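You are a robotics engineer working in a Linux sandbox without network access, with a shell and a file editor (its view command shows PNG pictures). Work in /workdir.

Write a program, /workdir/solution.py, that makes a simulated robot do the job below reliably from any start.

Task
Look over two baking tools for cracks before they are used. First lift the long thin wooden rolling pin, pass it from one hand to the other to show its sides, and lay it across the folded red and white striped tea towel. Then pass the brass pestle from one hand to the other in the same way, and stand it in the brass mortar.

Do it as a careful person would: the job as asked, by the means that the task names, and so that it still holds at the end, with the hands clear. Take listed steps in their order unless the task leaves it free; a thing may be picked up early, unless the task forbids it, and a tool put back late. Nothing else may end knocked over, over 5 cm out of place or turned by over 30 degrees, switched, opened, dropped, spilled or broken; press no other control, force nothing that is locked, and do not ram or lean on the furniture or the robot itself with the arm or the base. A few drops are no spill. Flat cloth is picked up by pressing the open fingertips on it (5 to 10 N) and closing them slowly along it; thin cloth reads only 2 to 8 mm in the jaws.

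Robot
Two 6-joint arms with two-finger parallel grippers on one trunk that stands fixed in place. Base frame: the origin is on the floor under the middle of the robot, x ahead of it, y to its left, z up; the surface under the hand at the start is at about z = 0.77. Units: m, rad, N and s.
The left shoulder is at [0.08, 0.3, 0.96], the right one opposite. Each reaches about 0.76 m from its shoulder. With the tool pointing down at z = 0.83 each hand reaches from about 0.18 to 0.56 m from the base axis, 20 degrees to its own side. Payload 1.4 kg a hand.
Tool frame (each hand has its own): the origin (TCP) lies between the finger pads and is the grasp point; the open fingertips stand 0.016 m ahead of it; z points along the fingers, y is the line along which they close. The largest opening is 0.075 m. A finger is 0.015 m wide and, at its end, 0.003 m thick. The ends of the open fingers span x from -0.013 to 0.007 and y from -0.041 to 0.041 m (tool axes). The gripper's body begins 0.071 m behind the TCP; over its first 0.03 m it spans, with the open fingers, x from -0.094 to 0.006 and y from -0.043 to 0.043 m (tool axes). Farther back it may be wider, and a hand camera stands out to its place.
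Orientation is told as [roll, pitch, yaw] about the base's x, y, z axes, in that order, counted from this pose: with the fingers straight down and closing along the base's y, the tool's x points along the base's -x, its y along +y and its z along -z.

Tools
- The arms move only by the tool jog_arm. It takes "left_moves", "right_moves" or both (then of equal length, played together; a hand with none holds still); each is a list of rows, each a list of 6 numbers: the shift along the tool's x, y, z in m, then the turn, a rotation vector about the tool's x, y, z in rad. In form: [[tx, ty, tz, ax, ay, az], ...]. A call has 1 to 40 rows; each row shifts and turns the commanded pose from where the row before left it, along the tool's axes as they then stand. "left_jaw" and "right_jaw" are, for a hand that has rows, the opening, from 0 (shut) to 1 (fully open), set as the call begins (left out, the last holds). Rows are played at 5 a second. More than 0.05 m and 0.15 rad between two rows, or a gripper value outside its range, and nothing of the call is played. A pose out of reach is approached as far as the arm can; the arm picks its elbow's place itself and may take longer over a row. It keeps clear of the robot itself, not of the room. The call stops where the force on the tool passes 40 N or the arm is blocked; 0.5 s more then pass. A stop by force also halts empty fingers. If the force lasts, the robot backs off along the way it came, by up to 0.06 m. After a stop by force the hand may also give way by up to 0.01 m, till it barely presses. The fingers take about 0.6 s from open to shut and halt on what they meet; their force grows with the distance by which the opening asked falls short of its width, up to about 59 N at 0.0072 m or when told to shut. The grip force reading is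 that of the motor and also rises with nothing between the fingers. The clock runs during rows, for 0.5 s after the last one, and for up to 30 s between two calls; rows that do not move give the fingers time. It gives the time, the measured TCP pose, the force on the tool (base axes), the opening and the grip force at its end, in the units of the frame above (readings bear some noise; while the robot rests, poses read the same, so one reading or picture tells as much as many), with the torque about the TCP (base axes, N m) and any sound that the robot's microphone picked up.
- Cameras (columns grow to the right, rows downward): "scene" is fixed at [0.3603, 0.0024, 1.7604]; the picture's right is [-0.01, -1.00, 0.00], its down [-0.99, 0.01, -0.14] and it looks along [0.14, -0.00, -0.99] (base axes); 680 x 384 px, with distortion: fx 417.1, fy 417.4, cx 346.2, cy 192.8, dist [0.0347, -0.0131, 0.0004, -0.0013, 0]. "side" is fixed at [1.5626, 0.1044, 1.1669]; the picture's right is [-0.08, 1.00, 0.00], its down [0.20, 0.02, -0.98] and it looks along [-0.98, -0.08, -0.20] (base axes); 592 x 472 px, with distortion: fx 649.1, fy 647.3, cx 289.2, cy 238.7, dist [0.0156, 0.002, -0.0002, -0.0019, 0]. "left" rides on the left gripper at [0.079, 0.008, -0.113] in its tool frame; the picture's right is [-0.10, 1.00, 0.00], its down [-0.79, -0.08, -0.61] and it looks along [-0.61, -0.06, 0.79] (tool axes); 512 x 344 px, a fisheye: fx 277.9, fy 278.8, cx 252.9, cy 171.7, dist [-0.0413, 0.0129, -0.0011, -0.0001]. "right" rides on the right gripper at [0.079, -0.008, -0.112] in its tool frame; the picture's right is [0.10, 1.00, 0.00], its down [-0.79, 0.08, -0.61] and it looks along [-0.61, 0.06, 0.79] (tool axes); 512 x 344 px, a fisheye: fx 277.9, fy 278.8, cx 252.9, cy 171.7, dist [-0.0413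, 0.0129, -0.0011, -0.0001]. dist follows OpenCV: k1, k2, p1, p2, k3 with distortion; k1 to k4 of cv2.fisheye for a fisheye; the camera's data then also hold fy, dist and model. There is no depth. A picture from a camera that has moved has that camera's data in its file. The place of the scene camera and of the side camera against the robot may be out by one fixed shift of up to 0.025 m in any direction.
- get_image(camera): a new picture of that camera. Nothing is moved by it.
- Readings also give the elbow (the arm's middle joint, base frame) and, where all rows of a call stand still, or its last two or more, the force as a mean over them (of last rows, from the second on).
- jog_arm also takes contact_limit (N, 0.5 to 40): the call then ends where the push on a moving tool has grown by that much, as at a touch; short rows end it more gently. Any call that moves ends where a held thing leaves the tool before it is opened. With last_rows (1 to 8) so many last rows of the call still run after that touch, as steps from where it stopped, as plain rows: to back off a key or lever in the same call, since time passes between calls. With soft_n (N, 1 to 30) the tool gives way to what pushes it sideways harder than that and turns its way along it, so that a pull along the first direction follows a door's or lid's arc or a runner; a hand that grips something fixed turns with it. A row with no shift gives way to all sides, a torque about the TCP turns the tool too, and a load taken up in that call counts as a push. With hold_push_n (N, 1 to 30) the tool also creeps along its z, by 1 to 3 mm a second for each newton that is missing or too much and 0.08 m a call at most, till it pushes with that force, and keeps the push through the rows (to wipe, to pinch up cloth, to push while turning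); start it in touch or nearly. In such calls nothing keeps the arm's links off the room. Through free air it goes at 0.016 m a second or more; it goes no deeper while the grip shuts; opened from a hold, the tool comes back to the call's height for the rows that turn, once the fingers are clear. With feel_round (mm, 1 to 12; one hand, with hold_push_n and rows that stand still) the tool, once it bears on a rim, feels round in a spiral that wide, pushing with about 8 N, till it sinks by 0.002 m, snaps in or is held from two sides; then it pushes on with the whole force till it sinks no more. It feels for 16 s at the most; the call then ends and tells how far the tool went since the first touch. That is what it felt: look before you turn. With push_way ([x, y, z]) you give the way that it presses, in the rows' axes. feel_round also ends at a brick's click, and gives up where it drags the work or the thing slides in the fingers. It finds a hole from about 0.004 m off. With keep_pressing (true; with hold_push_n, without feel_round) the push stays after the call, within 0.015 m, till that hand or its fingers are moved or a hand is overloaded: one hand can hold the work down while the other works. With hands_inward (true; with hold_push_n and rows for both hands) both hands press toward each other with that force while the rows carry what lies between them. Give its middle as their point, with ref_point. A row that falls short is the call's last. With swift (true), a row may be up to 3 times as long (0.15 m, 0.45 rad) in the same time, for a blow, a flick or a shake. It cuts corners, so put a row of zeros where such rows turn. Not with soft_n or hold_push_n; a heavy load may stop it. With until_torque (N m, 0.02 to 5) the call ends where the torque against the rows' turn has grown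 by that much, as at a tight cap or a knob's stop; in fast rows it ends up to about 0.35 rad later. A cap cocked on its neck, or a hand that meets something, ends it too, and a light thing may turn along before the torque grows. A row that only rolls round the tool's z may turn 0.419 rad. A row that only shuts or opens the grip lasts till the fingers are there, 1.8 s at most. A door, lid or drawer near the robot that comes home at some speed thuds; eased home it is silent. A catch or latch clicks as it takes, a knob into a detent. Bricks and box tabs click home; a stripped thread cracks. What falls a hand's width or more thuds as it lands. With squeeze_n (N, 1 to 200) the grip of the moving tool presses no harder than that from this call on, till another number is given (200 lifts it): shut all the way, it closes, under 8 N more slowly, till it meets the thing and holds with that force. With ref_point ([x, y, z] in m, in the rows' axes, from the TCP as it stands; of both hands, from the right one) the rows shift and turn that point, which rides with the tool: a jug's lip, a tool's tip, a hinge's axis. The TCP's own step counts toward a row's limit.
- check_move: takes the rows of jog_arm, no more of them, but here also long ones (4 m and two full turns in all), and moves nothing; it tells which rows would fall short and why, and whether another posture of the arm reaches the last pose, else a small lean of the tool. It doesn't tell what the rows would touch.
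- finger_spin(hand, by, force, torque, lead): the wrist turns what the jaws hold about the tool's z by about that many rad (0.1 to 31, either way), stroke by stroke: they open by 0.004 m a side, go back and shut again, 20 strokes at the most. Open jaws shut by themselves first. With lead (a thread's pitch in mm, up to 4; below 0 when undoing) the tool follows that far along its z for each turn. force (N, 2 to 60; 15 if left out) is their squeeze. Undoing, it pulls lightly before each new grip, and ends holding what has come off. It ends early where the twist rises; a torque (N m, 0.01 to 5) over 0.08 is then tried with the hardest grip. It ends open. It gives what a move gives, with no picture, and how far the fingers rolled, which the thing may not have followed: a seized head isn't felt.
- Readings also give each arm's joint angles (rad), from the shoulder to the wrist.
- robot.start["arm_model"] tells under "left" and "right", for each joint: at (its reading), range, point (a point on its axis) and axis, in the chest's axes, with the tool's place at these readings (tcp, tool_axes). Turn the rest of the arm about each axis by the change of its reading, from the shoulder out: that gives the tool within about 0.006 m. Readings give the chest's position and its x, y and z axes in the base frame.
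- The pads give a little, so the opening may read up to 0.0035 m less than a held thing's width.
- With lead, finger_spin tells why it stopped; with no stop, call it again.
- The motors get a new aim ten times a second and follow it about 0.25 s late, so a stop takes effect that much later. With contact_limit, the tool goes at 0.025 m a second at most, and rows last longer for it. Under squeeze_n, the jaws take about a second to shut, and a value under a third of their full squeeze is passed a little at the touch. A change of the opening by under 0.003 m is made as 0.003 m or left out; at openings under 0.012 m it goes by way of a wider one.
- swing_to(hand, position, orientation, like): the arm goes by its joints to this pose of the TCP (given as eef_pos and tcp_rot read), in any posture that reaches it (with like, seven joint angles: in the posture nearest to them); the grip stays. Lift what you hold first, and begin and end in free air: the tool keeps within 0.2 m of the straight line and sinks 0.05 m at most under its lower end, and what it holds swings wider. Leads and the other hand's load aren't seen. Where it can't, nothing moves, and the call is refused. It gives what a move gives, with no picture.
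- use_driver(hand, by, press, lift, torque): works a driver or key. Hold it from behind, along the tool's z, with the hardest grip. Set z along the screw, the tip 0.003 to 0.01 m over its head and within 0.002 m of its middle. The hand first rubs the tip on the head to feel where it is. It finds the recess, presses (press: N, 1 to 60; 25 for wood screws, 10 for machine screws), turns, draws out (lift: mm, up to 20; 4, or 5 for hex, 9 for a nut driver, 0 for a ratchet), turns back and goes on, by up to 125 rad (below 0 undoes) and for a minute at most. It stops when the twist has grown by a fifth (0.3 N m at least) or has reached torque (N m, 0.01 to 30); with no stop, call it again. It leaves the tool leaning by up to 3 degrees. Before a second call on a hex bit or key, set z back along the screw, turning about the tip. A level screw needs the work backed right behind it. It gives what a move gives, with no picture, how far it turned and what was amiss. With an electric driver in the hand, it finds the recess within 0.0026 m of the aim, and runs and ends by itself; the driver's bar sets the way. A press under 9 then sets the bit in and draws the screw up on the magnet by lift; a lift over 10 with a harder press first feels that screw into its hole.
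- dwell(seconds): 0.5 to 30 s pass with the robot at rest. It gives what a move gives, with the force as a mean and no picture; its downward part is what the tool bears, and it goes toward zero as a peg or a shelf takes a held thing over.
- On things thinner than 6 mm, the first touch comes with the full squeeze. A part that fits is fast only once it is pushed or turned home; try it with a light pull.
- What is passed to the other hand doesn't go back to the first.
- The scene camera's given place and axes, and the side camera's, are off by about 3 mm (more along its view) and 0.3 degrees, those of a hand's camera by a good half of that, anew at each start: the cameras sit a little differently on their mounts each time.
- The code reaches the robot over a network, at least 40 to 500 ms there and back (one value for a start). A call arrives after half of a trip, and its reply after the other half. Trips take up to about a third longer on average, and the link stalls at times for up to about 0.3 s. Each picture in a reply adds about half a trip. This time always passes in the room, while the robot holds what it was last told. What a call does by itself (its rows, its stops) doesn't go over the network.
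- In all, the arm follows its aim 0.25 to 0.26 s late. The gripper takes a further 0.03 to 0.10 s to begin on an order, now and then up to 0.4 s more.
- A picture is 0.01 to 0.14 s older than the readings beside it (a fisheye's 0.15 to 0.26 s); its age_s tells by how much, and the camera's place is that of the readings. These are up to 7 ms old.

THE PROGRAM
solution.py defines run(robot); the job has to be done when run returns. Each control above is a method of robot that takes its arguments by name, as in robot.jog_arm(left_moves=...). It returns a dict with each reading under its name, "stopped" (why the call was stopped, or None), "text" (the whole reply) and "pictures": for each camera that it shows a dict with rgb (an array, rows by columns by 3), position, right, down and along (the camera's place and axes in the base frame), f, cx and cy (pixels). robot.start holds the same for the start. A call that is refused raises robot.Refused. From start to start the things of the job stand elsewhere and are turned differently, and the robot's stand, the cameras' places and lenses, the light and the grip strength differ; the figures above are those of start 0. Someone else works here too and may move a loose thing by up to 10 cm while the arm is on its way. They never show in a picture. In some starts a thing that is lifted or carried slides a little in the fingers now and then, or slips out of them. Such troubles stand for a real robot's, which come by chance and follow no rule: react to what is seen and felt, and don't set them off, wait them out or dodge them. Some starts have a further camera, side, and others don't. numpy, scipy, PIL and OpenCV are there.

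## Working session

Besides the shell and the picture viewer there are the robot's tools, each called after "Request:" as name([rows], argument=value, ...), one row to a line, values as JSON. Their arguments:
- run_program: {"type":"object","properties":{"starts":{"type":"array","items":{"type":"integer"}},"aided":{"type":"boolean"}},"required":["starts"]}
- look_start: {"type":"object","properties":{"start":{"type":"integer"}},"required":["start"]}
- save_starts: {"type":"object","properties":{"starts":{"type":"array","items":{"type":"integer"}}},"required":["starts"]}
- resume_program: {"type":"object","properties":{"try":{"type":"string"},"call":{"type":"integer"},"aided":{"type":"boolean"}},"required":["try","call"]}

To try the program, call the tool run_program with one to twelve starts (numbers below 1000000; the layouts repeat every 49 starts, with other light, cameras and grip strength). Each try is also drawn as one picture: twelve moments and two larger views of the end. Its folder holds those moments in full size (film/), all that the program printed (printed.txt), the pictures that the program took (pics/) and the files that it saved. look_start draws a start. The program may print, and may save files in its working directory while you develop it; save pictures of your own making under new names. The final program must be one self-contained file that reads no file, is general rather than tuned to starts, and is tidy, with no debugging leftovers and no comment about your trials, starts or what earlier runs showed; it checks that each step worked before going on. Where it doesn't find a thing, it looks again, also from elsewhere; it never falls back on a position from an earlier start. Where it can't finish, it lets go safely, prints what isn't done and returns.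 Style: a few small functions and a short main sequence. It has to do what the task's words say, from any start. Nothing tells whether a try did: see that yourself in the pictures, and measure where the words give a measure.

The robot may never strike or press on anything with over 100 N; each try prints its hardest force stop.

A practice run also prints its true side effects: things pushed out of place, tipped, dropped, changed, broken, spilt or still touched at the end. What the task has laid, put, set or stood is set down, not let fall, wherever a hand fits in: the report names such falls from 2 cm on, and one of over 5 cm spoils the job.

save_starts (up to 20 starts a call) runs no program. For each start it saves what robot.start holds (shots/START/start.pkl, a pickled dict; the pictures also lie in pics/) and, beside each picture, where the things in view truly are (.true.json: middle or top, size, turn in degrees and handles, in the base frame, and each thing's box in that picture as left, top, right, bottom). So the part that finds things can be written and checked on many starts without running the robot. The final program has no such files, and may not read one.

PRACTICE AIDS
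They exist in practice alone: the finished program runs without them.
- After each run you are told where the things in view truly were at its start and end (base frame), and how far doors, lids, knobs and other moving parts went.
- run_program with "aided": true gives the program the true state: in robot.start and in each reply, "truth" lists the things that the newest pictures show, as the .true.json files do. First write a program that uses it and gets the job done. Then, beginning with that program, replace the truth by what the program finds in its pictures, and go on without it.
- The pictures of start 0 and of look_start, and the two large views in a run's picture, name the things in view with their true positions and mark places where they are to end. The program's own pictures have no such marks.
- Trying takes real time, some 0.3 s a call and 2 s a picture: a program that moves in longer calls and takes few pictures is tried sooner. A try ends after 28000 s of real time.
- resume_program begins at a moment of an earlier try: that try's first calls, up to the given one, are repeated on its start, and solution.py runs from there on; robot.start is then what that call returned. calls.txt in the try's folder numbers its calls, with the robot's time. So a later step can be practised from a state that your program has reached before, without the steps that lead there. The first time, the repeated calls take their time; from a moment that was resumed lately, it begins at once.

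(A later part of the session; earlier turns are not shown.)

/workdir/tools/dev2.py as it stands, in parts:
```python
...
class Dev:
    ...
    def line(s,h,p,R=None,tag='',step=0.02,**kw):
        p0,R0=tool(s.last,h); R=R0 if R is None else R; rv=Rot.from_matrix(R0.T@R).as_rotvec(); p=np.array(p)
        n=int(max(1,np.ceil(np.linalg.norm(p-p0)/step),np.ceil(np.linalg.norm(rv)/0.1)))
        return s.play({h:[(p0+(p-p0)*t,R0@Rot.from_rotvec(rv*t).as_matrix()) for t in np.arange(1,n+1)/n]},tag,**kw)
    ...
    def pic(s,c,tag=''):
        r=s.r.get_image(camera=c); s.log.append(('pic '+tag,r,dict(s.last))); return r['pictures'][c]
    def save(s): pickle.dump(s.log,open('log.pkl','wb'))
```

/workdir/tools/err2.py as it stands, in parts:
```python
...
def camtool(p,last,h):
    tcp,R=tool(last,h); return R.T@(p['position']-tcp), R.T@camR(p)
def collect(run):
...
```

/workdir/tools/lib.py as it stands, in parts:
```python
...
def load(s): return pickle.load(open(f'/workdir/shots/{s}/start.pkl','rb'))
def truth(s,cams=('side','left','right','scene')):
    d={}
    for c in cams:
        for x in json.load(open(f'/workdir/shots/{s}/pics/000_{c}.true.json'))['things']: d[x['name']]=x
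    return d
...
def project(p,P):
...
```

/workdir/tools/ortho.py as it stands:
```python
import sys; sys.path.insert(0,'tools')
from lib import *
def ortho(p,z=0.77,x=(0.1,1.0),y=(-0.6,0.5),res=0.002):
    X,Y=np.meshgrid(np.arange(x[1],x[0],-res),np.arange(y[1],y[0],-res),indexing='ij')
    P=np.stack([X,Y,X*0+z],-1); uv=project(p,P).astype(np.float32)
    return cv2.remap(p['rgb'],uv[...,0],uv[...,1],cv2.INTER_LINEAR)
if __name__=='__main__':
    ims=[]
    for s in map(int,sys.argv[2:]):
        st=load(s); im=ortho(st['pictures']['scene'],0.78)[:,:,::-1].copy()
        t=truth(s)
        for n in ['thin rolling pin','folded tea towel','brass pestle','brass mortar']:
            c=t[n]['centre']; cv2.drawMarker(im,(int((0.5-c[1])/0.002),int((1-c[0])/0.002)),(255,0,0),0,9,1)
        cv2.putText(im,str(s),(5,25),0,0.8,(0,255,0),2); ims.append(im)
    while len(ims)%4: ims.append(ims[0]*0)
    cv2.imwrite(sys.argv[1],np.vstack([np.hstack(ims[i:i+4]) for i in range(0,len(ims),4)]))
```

View /workdir/view/a.png

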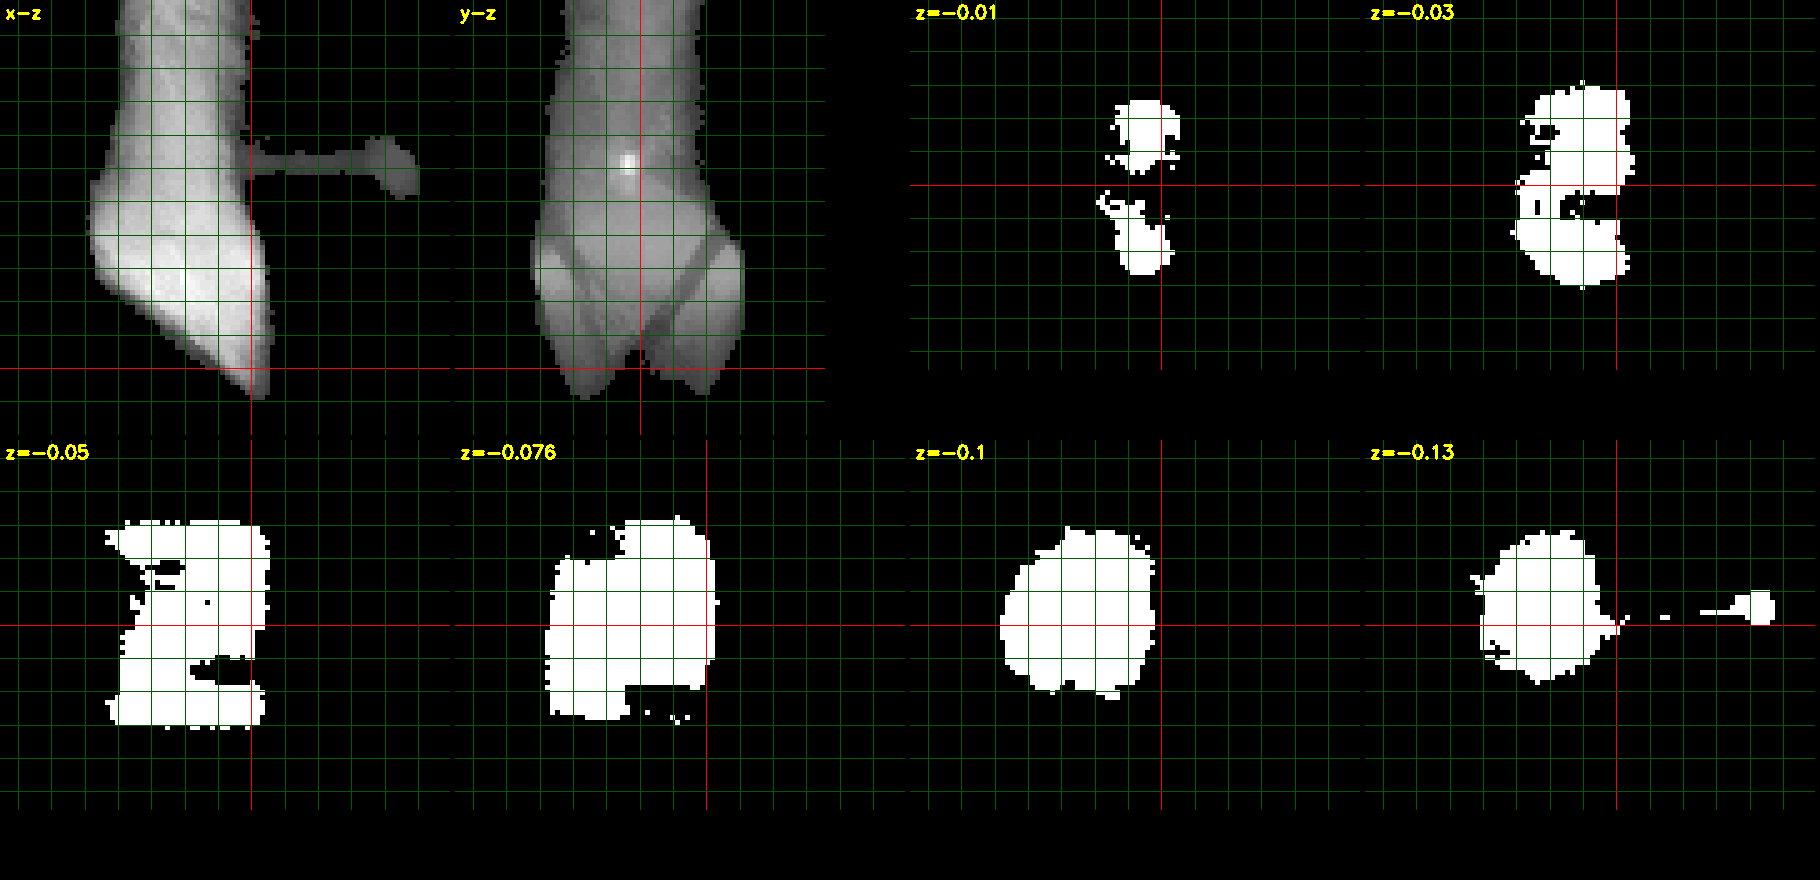

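View /workdir/view/b.png

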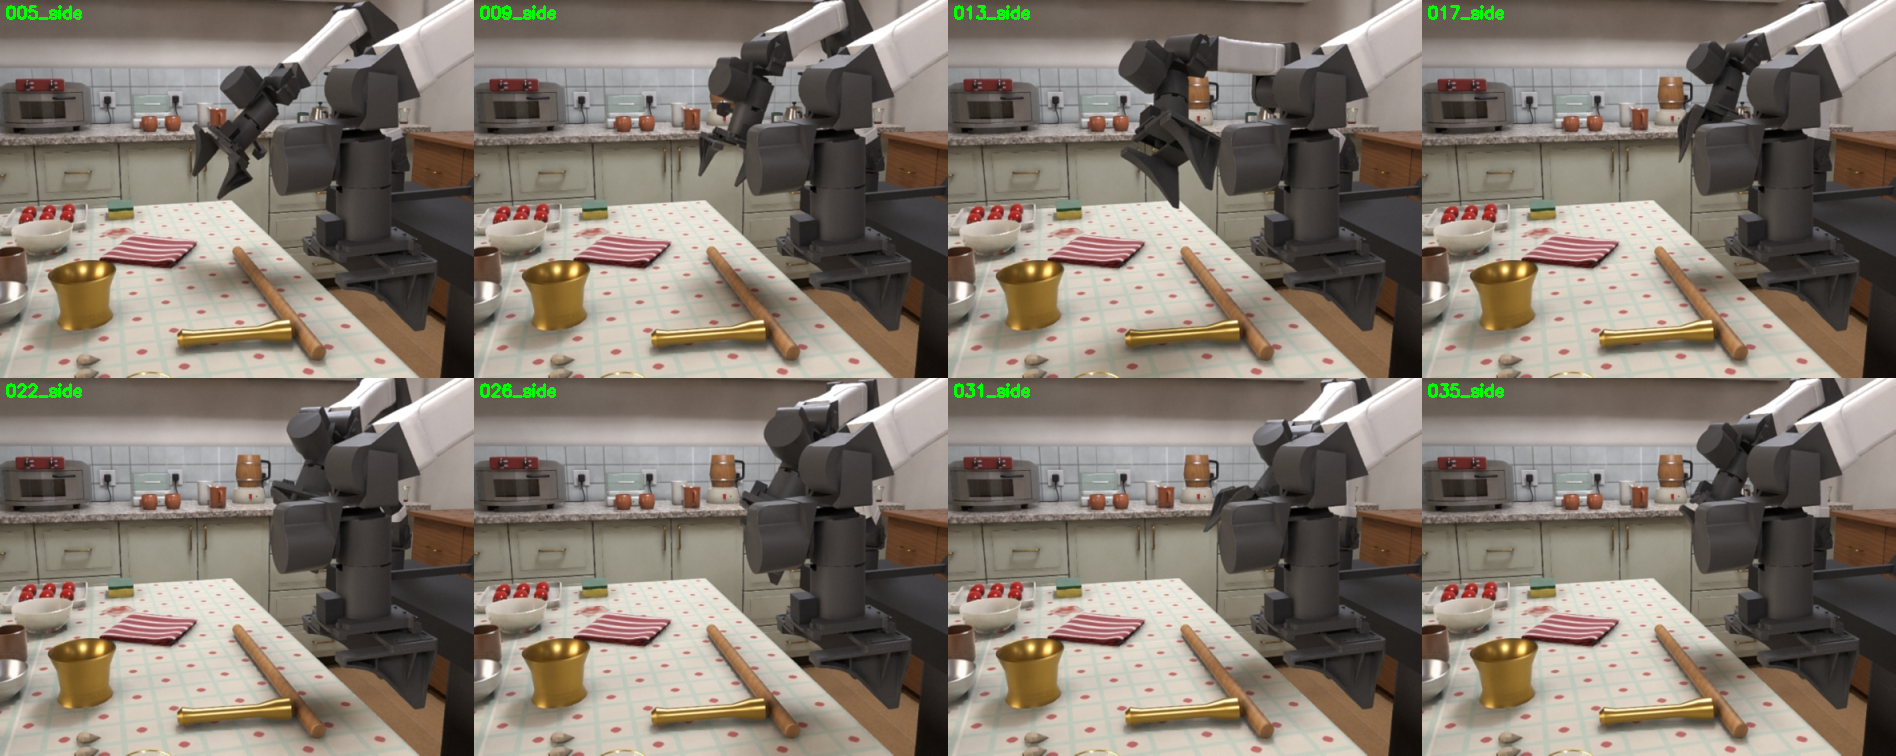

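```bash
cd /workdir; python3 - <<'E'
import sys; sys.path.insert(0,'tools')
from dev2 import *
out=[]
def cut(p,c,a,L,W,res=0.0003):
    v=c-p['position']; n=np.cross(a,v); n/=np.linalg.norm(n)
    S,T=np.meshgrid(np.arange(-L,L,res),np.arange(-W,W,res)); uv=project(p,c+S[...,None]*a+T[...,None]*n).astype(np.float32)
    im=cv2.remap(p['rgb'],uv[...,0],uv[...,1],cv2.INTER_CUBIC)[:,:,::-1].copy()
    for g in np.arange(-0.2,0.2,0.01):
        i=int((g+L)/res); j=int((g+W)/res); c_=(0,0,255) if abs(g)<1e-6 else (90,90,90)
        im2=im.copy(); cv2.line(im2,(i,0),(i,999),c_,1); cv2.line(im2,(0,j),(999,j),c_,1); im=cv2.addWeighted(im,.6,im2,.4,0)
    return im
A=[];B=[]
for s in range(60):
    st=load(s); t=truth(s); p=st['pictures']['side']; x=t['brass pestle']; y=np.radians(x['yaw']-90); a=np.array([np.cos(y),np.sin(y),0]); v=np.array(x['centre'])-p['position']; d=np.linalg.norm(v)
    uv=project(p,x['centre']); ins=(uv>80).all() and (uv<np.array(p['rgb'].shape[1::-1])-80).all()
    if abs(v@a/d)<0.35 and ins: A.append((d/p['f'],s,a))
    v=np.array(t['brass mortar']['centre'])-p['position']; uv=project(p,t['brass mortar']['centre']); ins=(uv>60).all() and (uv<np.array(p['rgb'].shape[1::-1])-60).all()
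    if ins: B.append((abs(v[2])/np.linalg.norm(v),s))
A.sort(key=lambda x:x[0]); B.sort(); print([(round(a[0]*1000,2),a[1]) for a in A],B[:5])
ims=[cut(load(s)['pictures']['side'],np.array(truth(s)['brass pestle']['centre']),a,0.11,0.04) for _,s,a in A[:3]]
m=[cv2.rotate(cut(load(s)['pictures']['side'],np.array(truth(s)['brass mortar']['centre']),np.array([0,0,1.]),0.06,0.08),cv2.ROTATE_90_COUNTERCLOCKWISE) for _,s in B[:2]]
a=np.vstack(ims); b=np.vstack(m); H=max(len(a),len(b))
cv2.imwrite('view/a.png',np.hstack([np.pad(a,((0,H-len(a)),(0,0),(0,0))),np.pad(b,((0,H-len(b)),(0,0),(0,0)))]))
# chest bar
from ortho import ortho
ims=[]
for s in (1,9,11):
    im=ortho(load(s)['pictures']['scene'],0.893,x=(-0.2,0.3),y=(-0.5,0.5))[:,:,::-1].copy()
    for g in np.arange(-0.5,0.5,0.05):
        cv2.line(im,(int((0.5-g)/.002),0),(int((0.5-g)/.002),999),(0,200,0) if abs(g)>1e-6 else (0,0,255),1); cv2.line(im,(0,int((0.3-g)/.002)),(999,int((0.3-g)/.002)),(0,200,0) if abs(g)>1e-6 else (0,0,255),1)
    ims.append(im)
cv2.imwrite('view/b.png',np.hstack(ims))
E
```

```text
[(np.float64(1.27), 27), (np.float64(1.31), 25), (np.float64(1.32), 42), (np.float64(1.32), 34), (np.float64(1.67), 59), (np.float64(1.75), 36), (np.float64(1.81), 13), (np.float64(1.83), 4), (np.float64(2.03), 53), (np.float64(2.07), 14)] [(np.float64(0.33273642222114963), 59), (np.float64(0.3454053590536439), 53), (np.float64(0.36359081381945485), 24), (np.float64(0.3668940884722774), 13), (np.float64(0.37301922194445286), 0)]
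```

View /workdir/view/a.png

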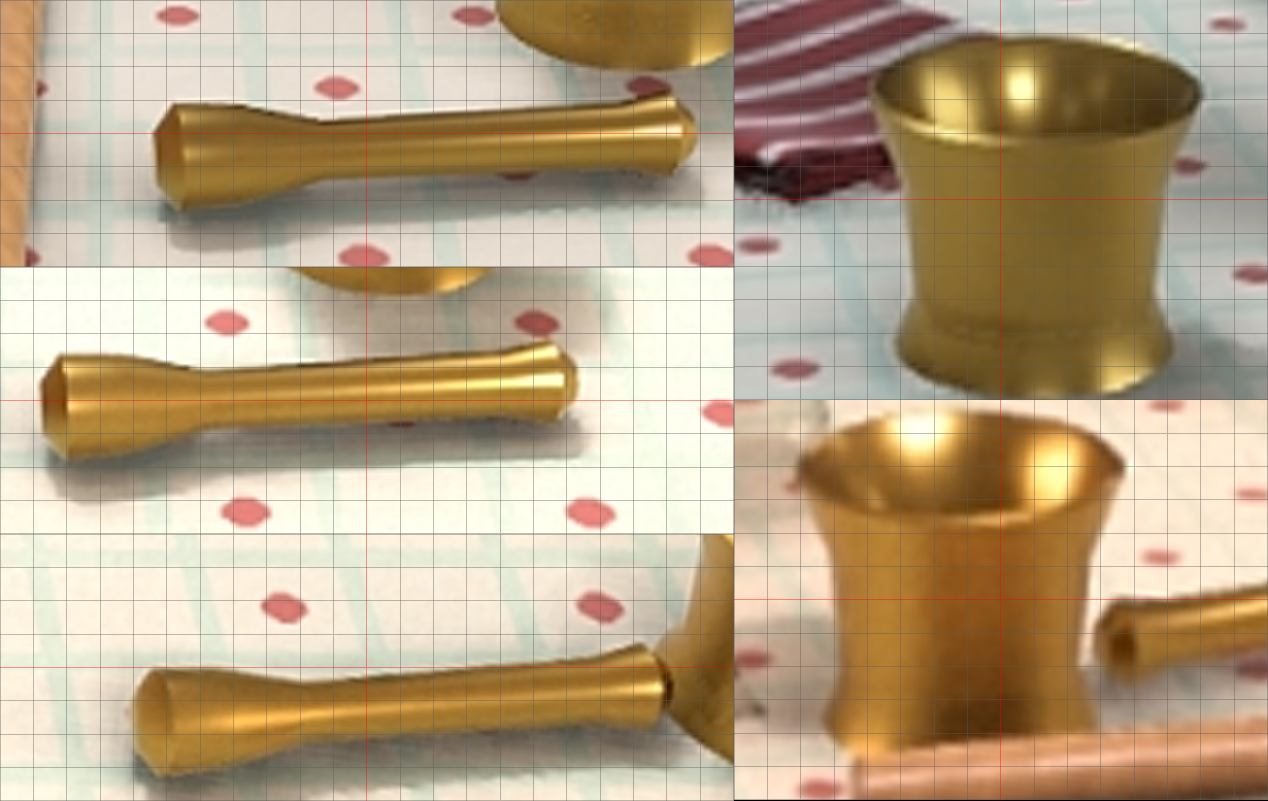

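View /workdir/view/b.png

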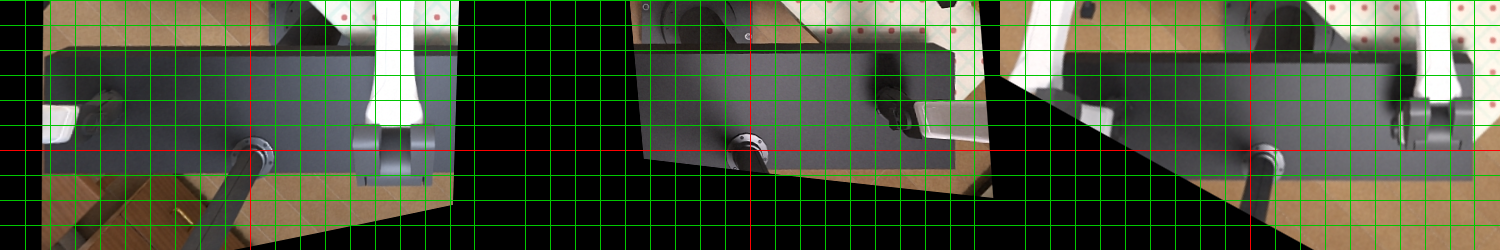

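```bash
cd /workdir; python3 - <<'E'
import sys; sys.path.insert(0,'tools')
from dev2 import *
from ortho import ortho
np.set_printoptions(precision=2,suppress=True)
def feat(rgb,white):
    im=cv2.GaussianBlur(rgb.astype(np.float32),(0,0),0.6)+6; l=np.log(im/white); return l[...,0]-l[...,1],l[...,1]-l[...,2],l[...,1]
def white(rgb):
    im=rgb.reshape(-1,3).astype(np.float32)+6; m=(im.min(1)>0.72*im.max(1))&(im.min(1)>100)&(im.max(1)<259); return np.median(im[m],0)
rows=[]
for s in [0,3,4,13,34,44]:
    p=load(s)['pictures']['scene']; w=white(p['rgb']); print(s,w); rg,gb,l=feat(ortho(p,0.78,x=(0.25,0.85),y=(-0.4,0.35)),w)
    rows.append(np.hstack([np.clip(rg*200+60,0,255),np.clip(gb*200+60,0,255)]))
L=pickle.load(open('runs/004_start0/log.pkl','rb')); P=[list(r['pictures'].values())[0] for t,r,_ in L if t.startswith('pic')]
hs=[]
for p in (P[5],P[11],P[14]):
    w=white(p['rgb']); print(w); rg,gb,l=feat(p['rgb'],w); hs.append(cv2.resize(np.hstack([np.clip(rg*200+60,0,255),np.clip(gb*200+60,0,255)]),rows[0].shape[::-1]))
cv2.imwrite('view/a.png',np.hstack([np.vstack(rows[:3]),np.vstack(rows[3:]),np.vstack(hs)]))
E
```

```text
0 [209. 203. 195.]
3 [228. 237. 225.]
4 [231. 214. 199.]
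13 [196. 193. 176.]
34 [229. 221. 207.]
44 [225. 226. 213.]
[203. 199. 188.]
[163. 157. 148.]
[176. 174. 165.][ WARN:0@0.809] global loadsave.cpp:1063 imwrite_ Unsupported depth image for selected encoder is fallbacked to CV_8U.
```

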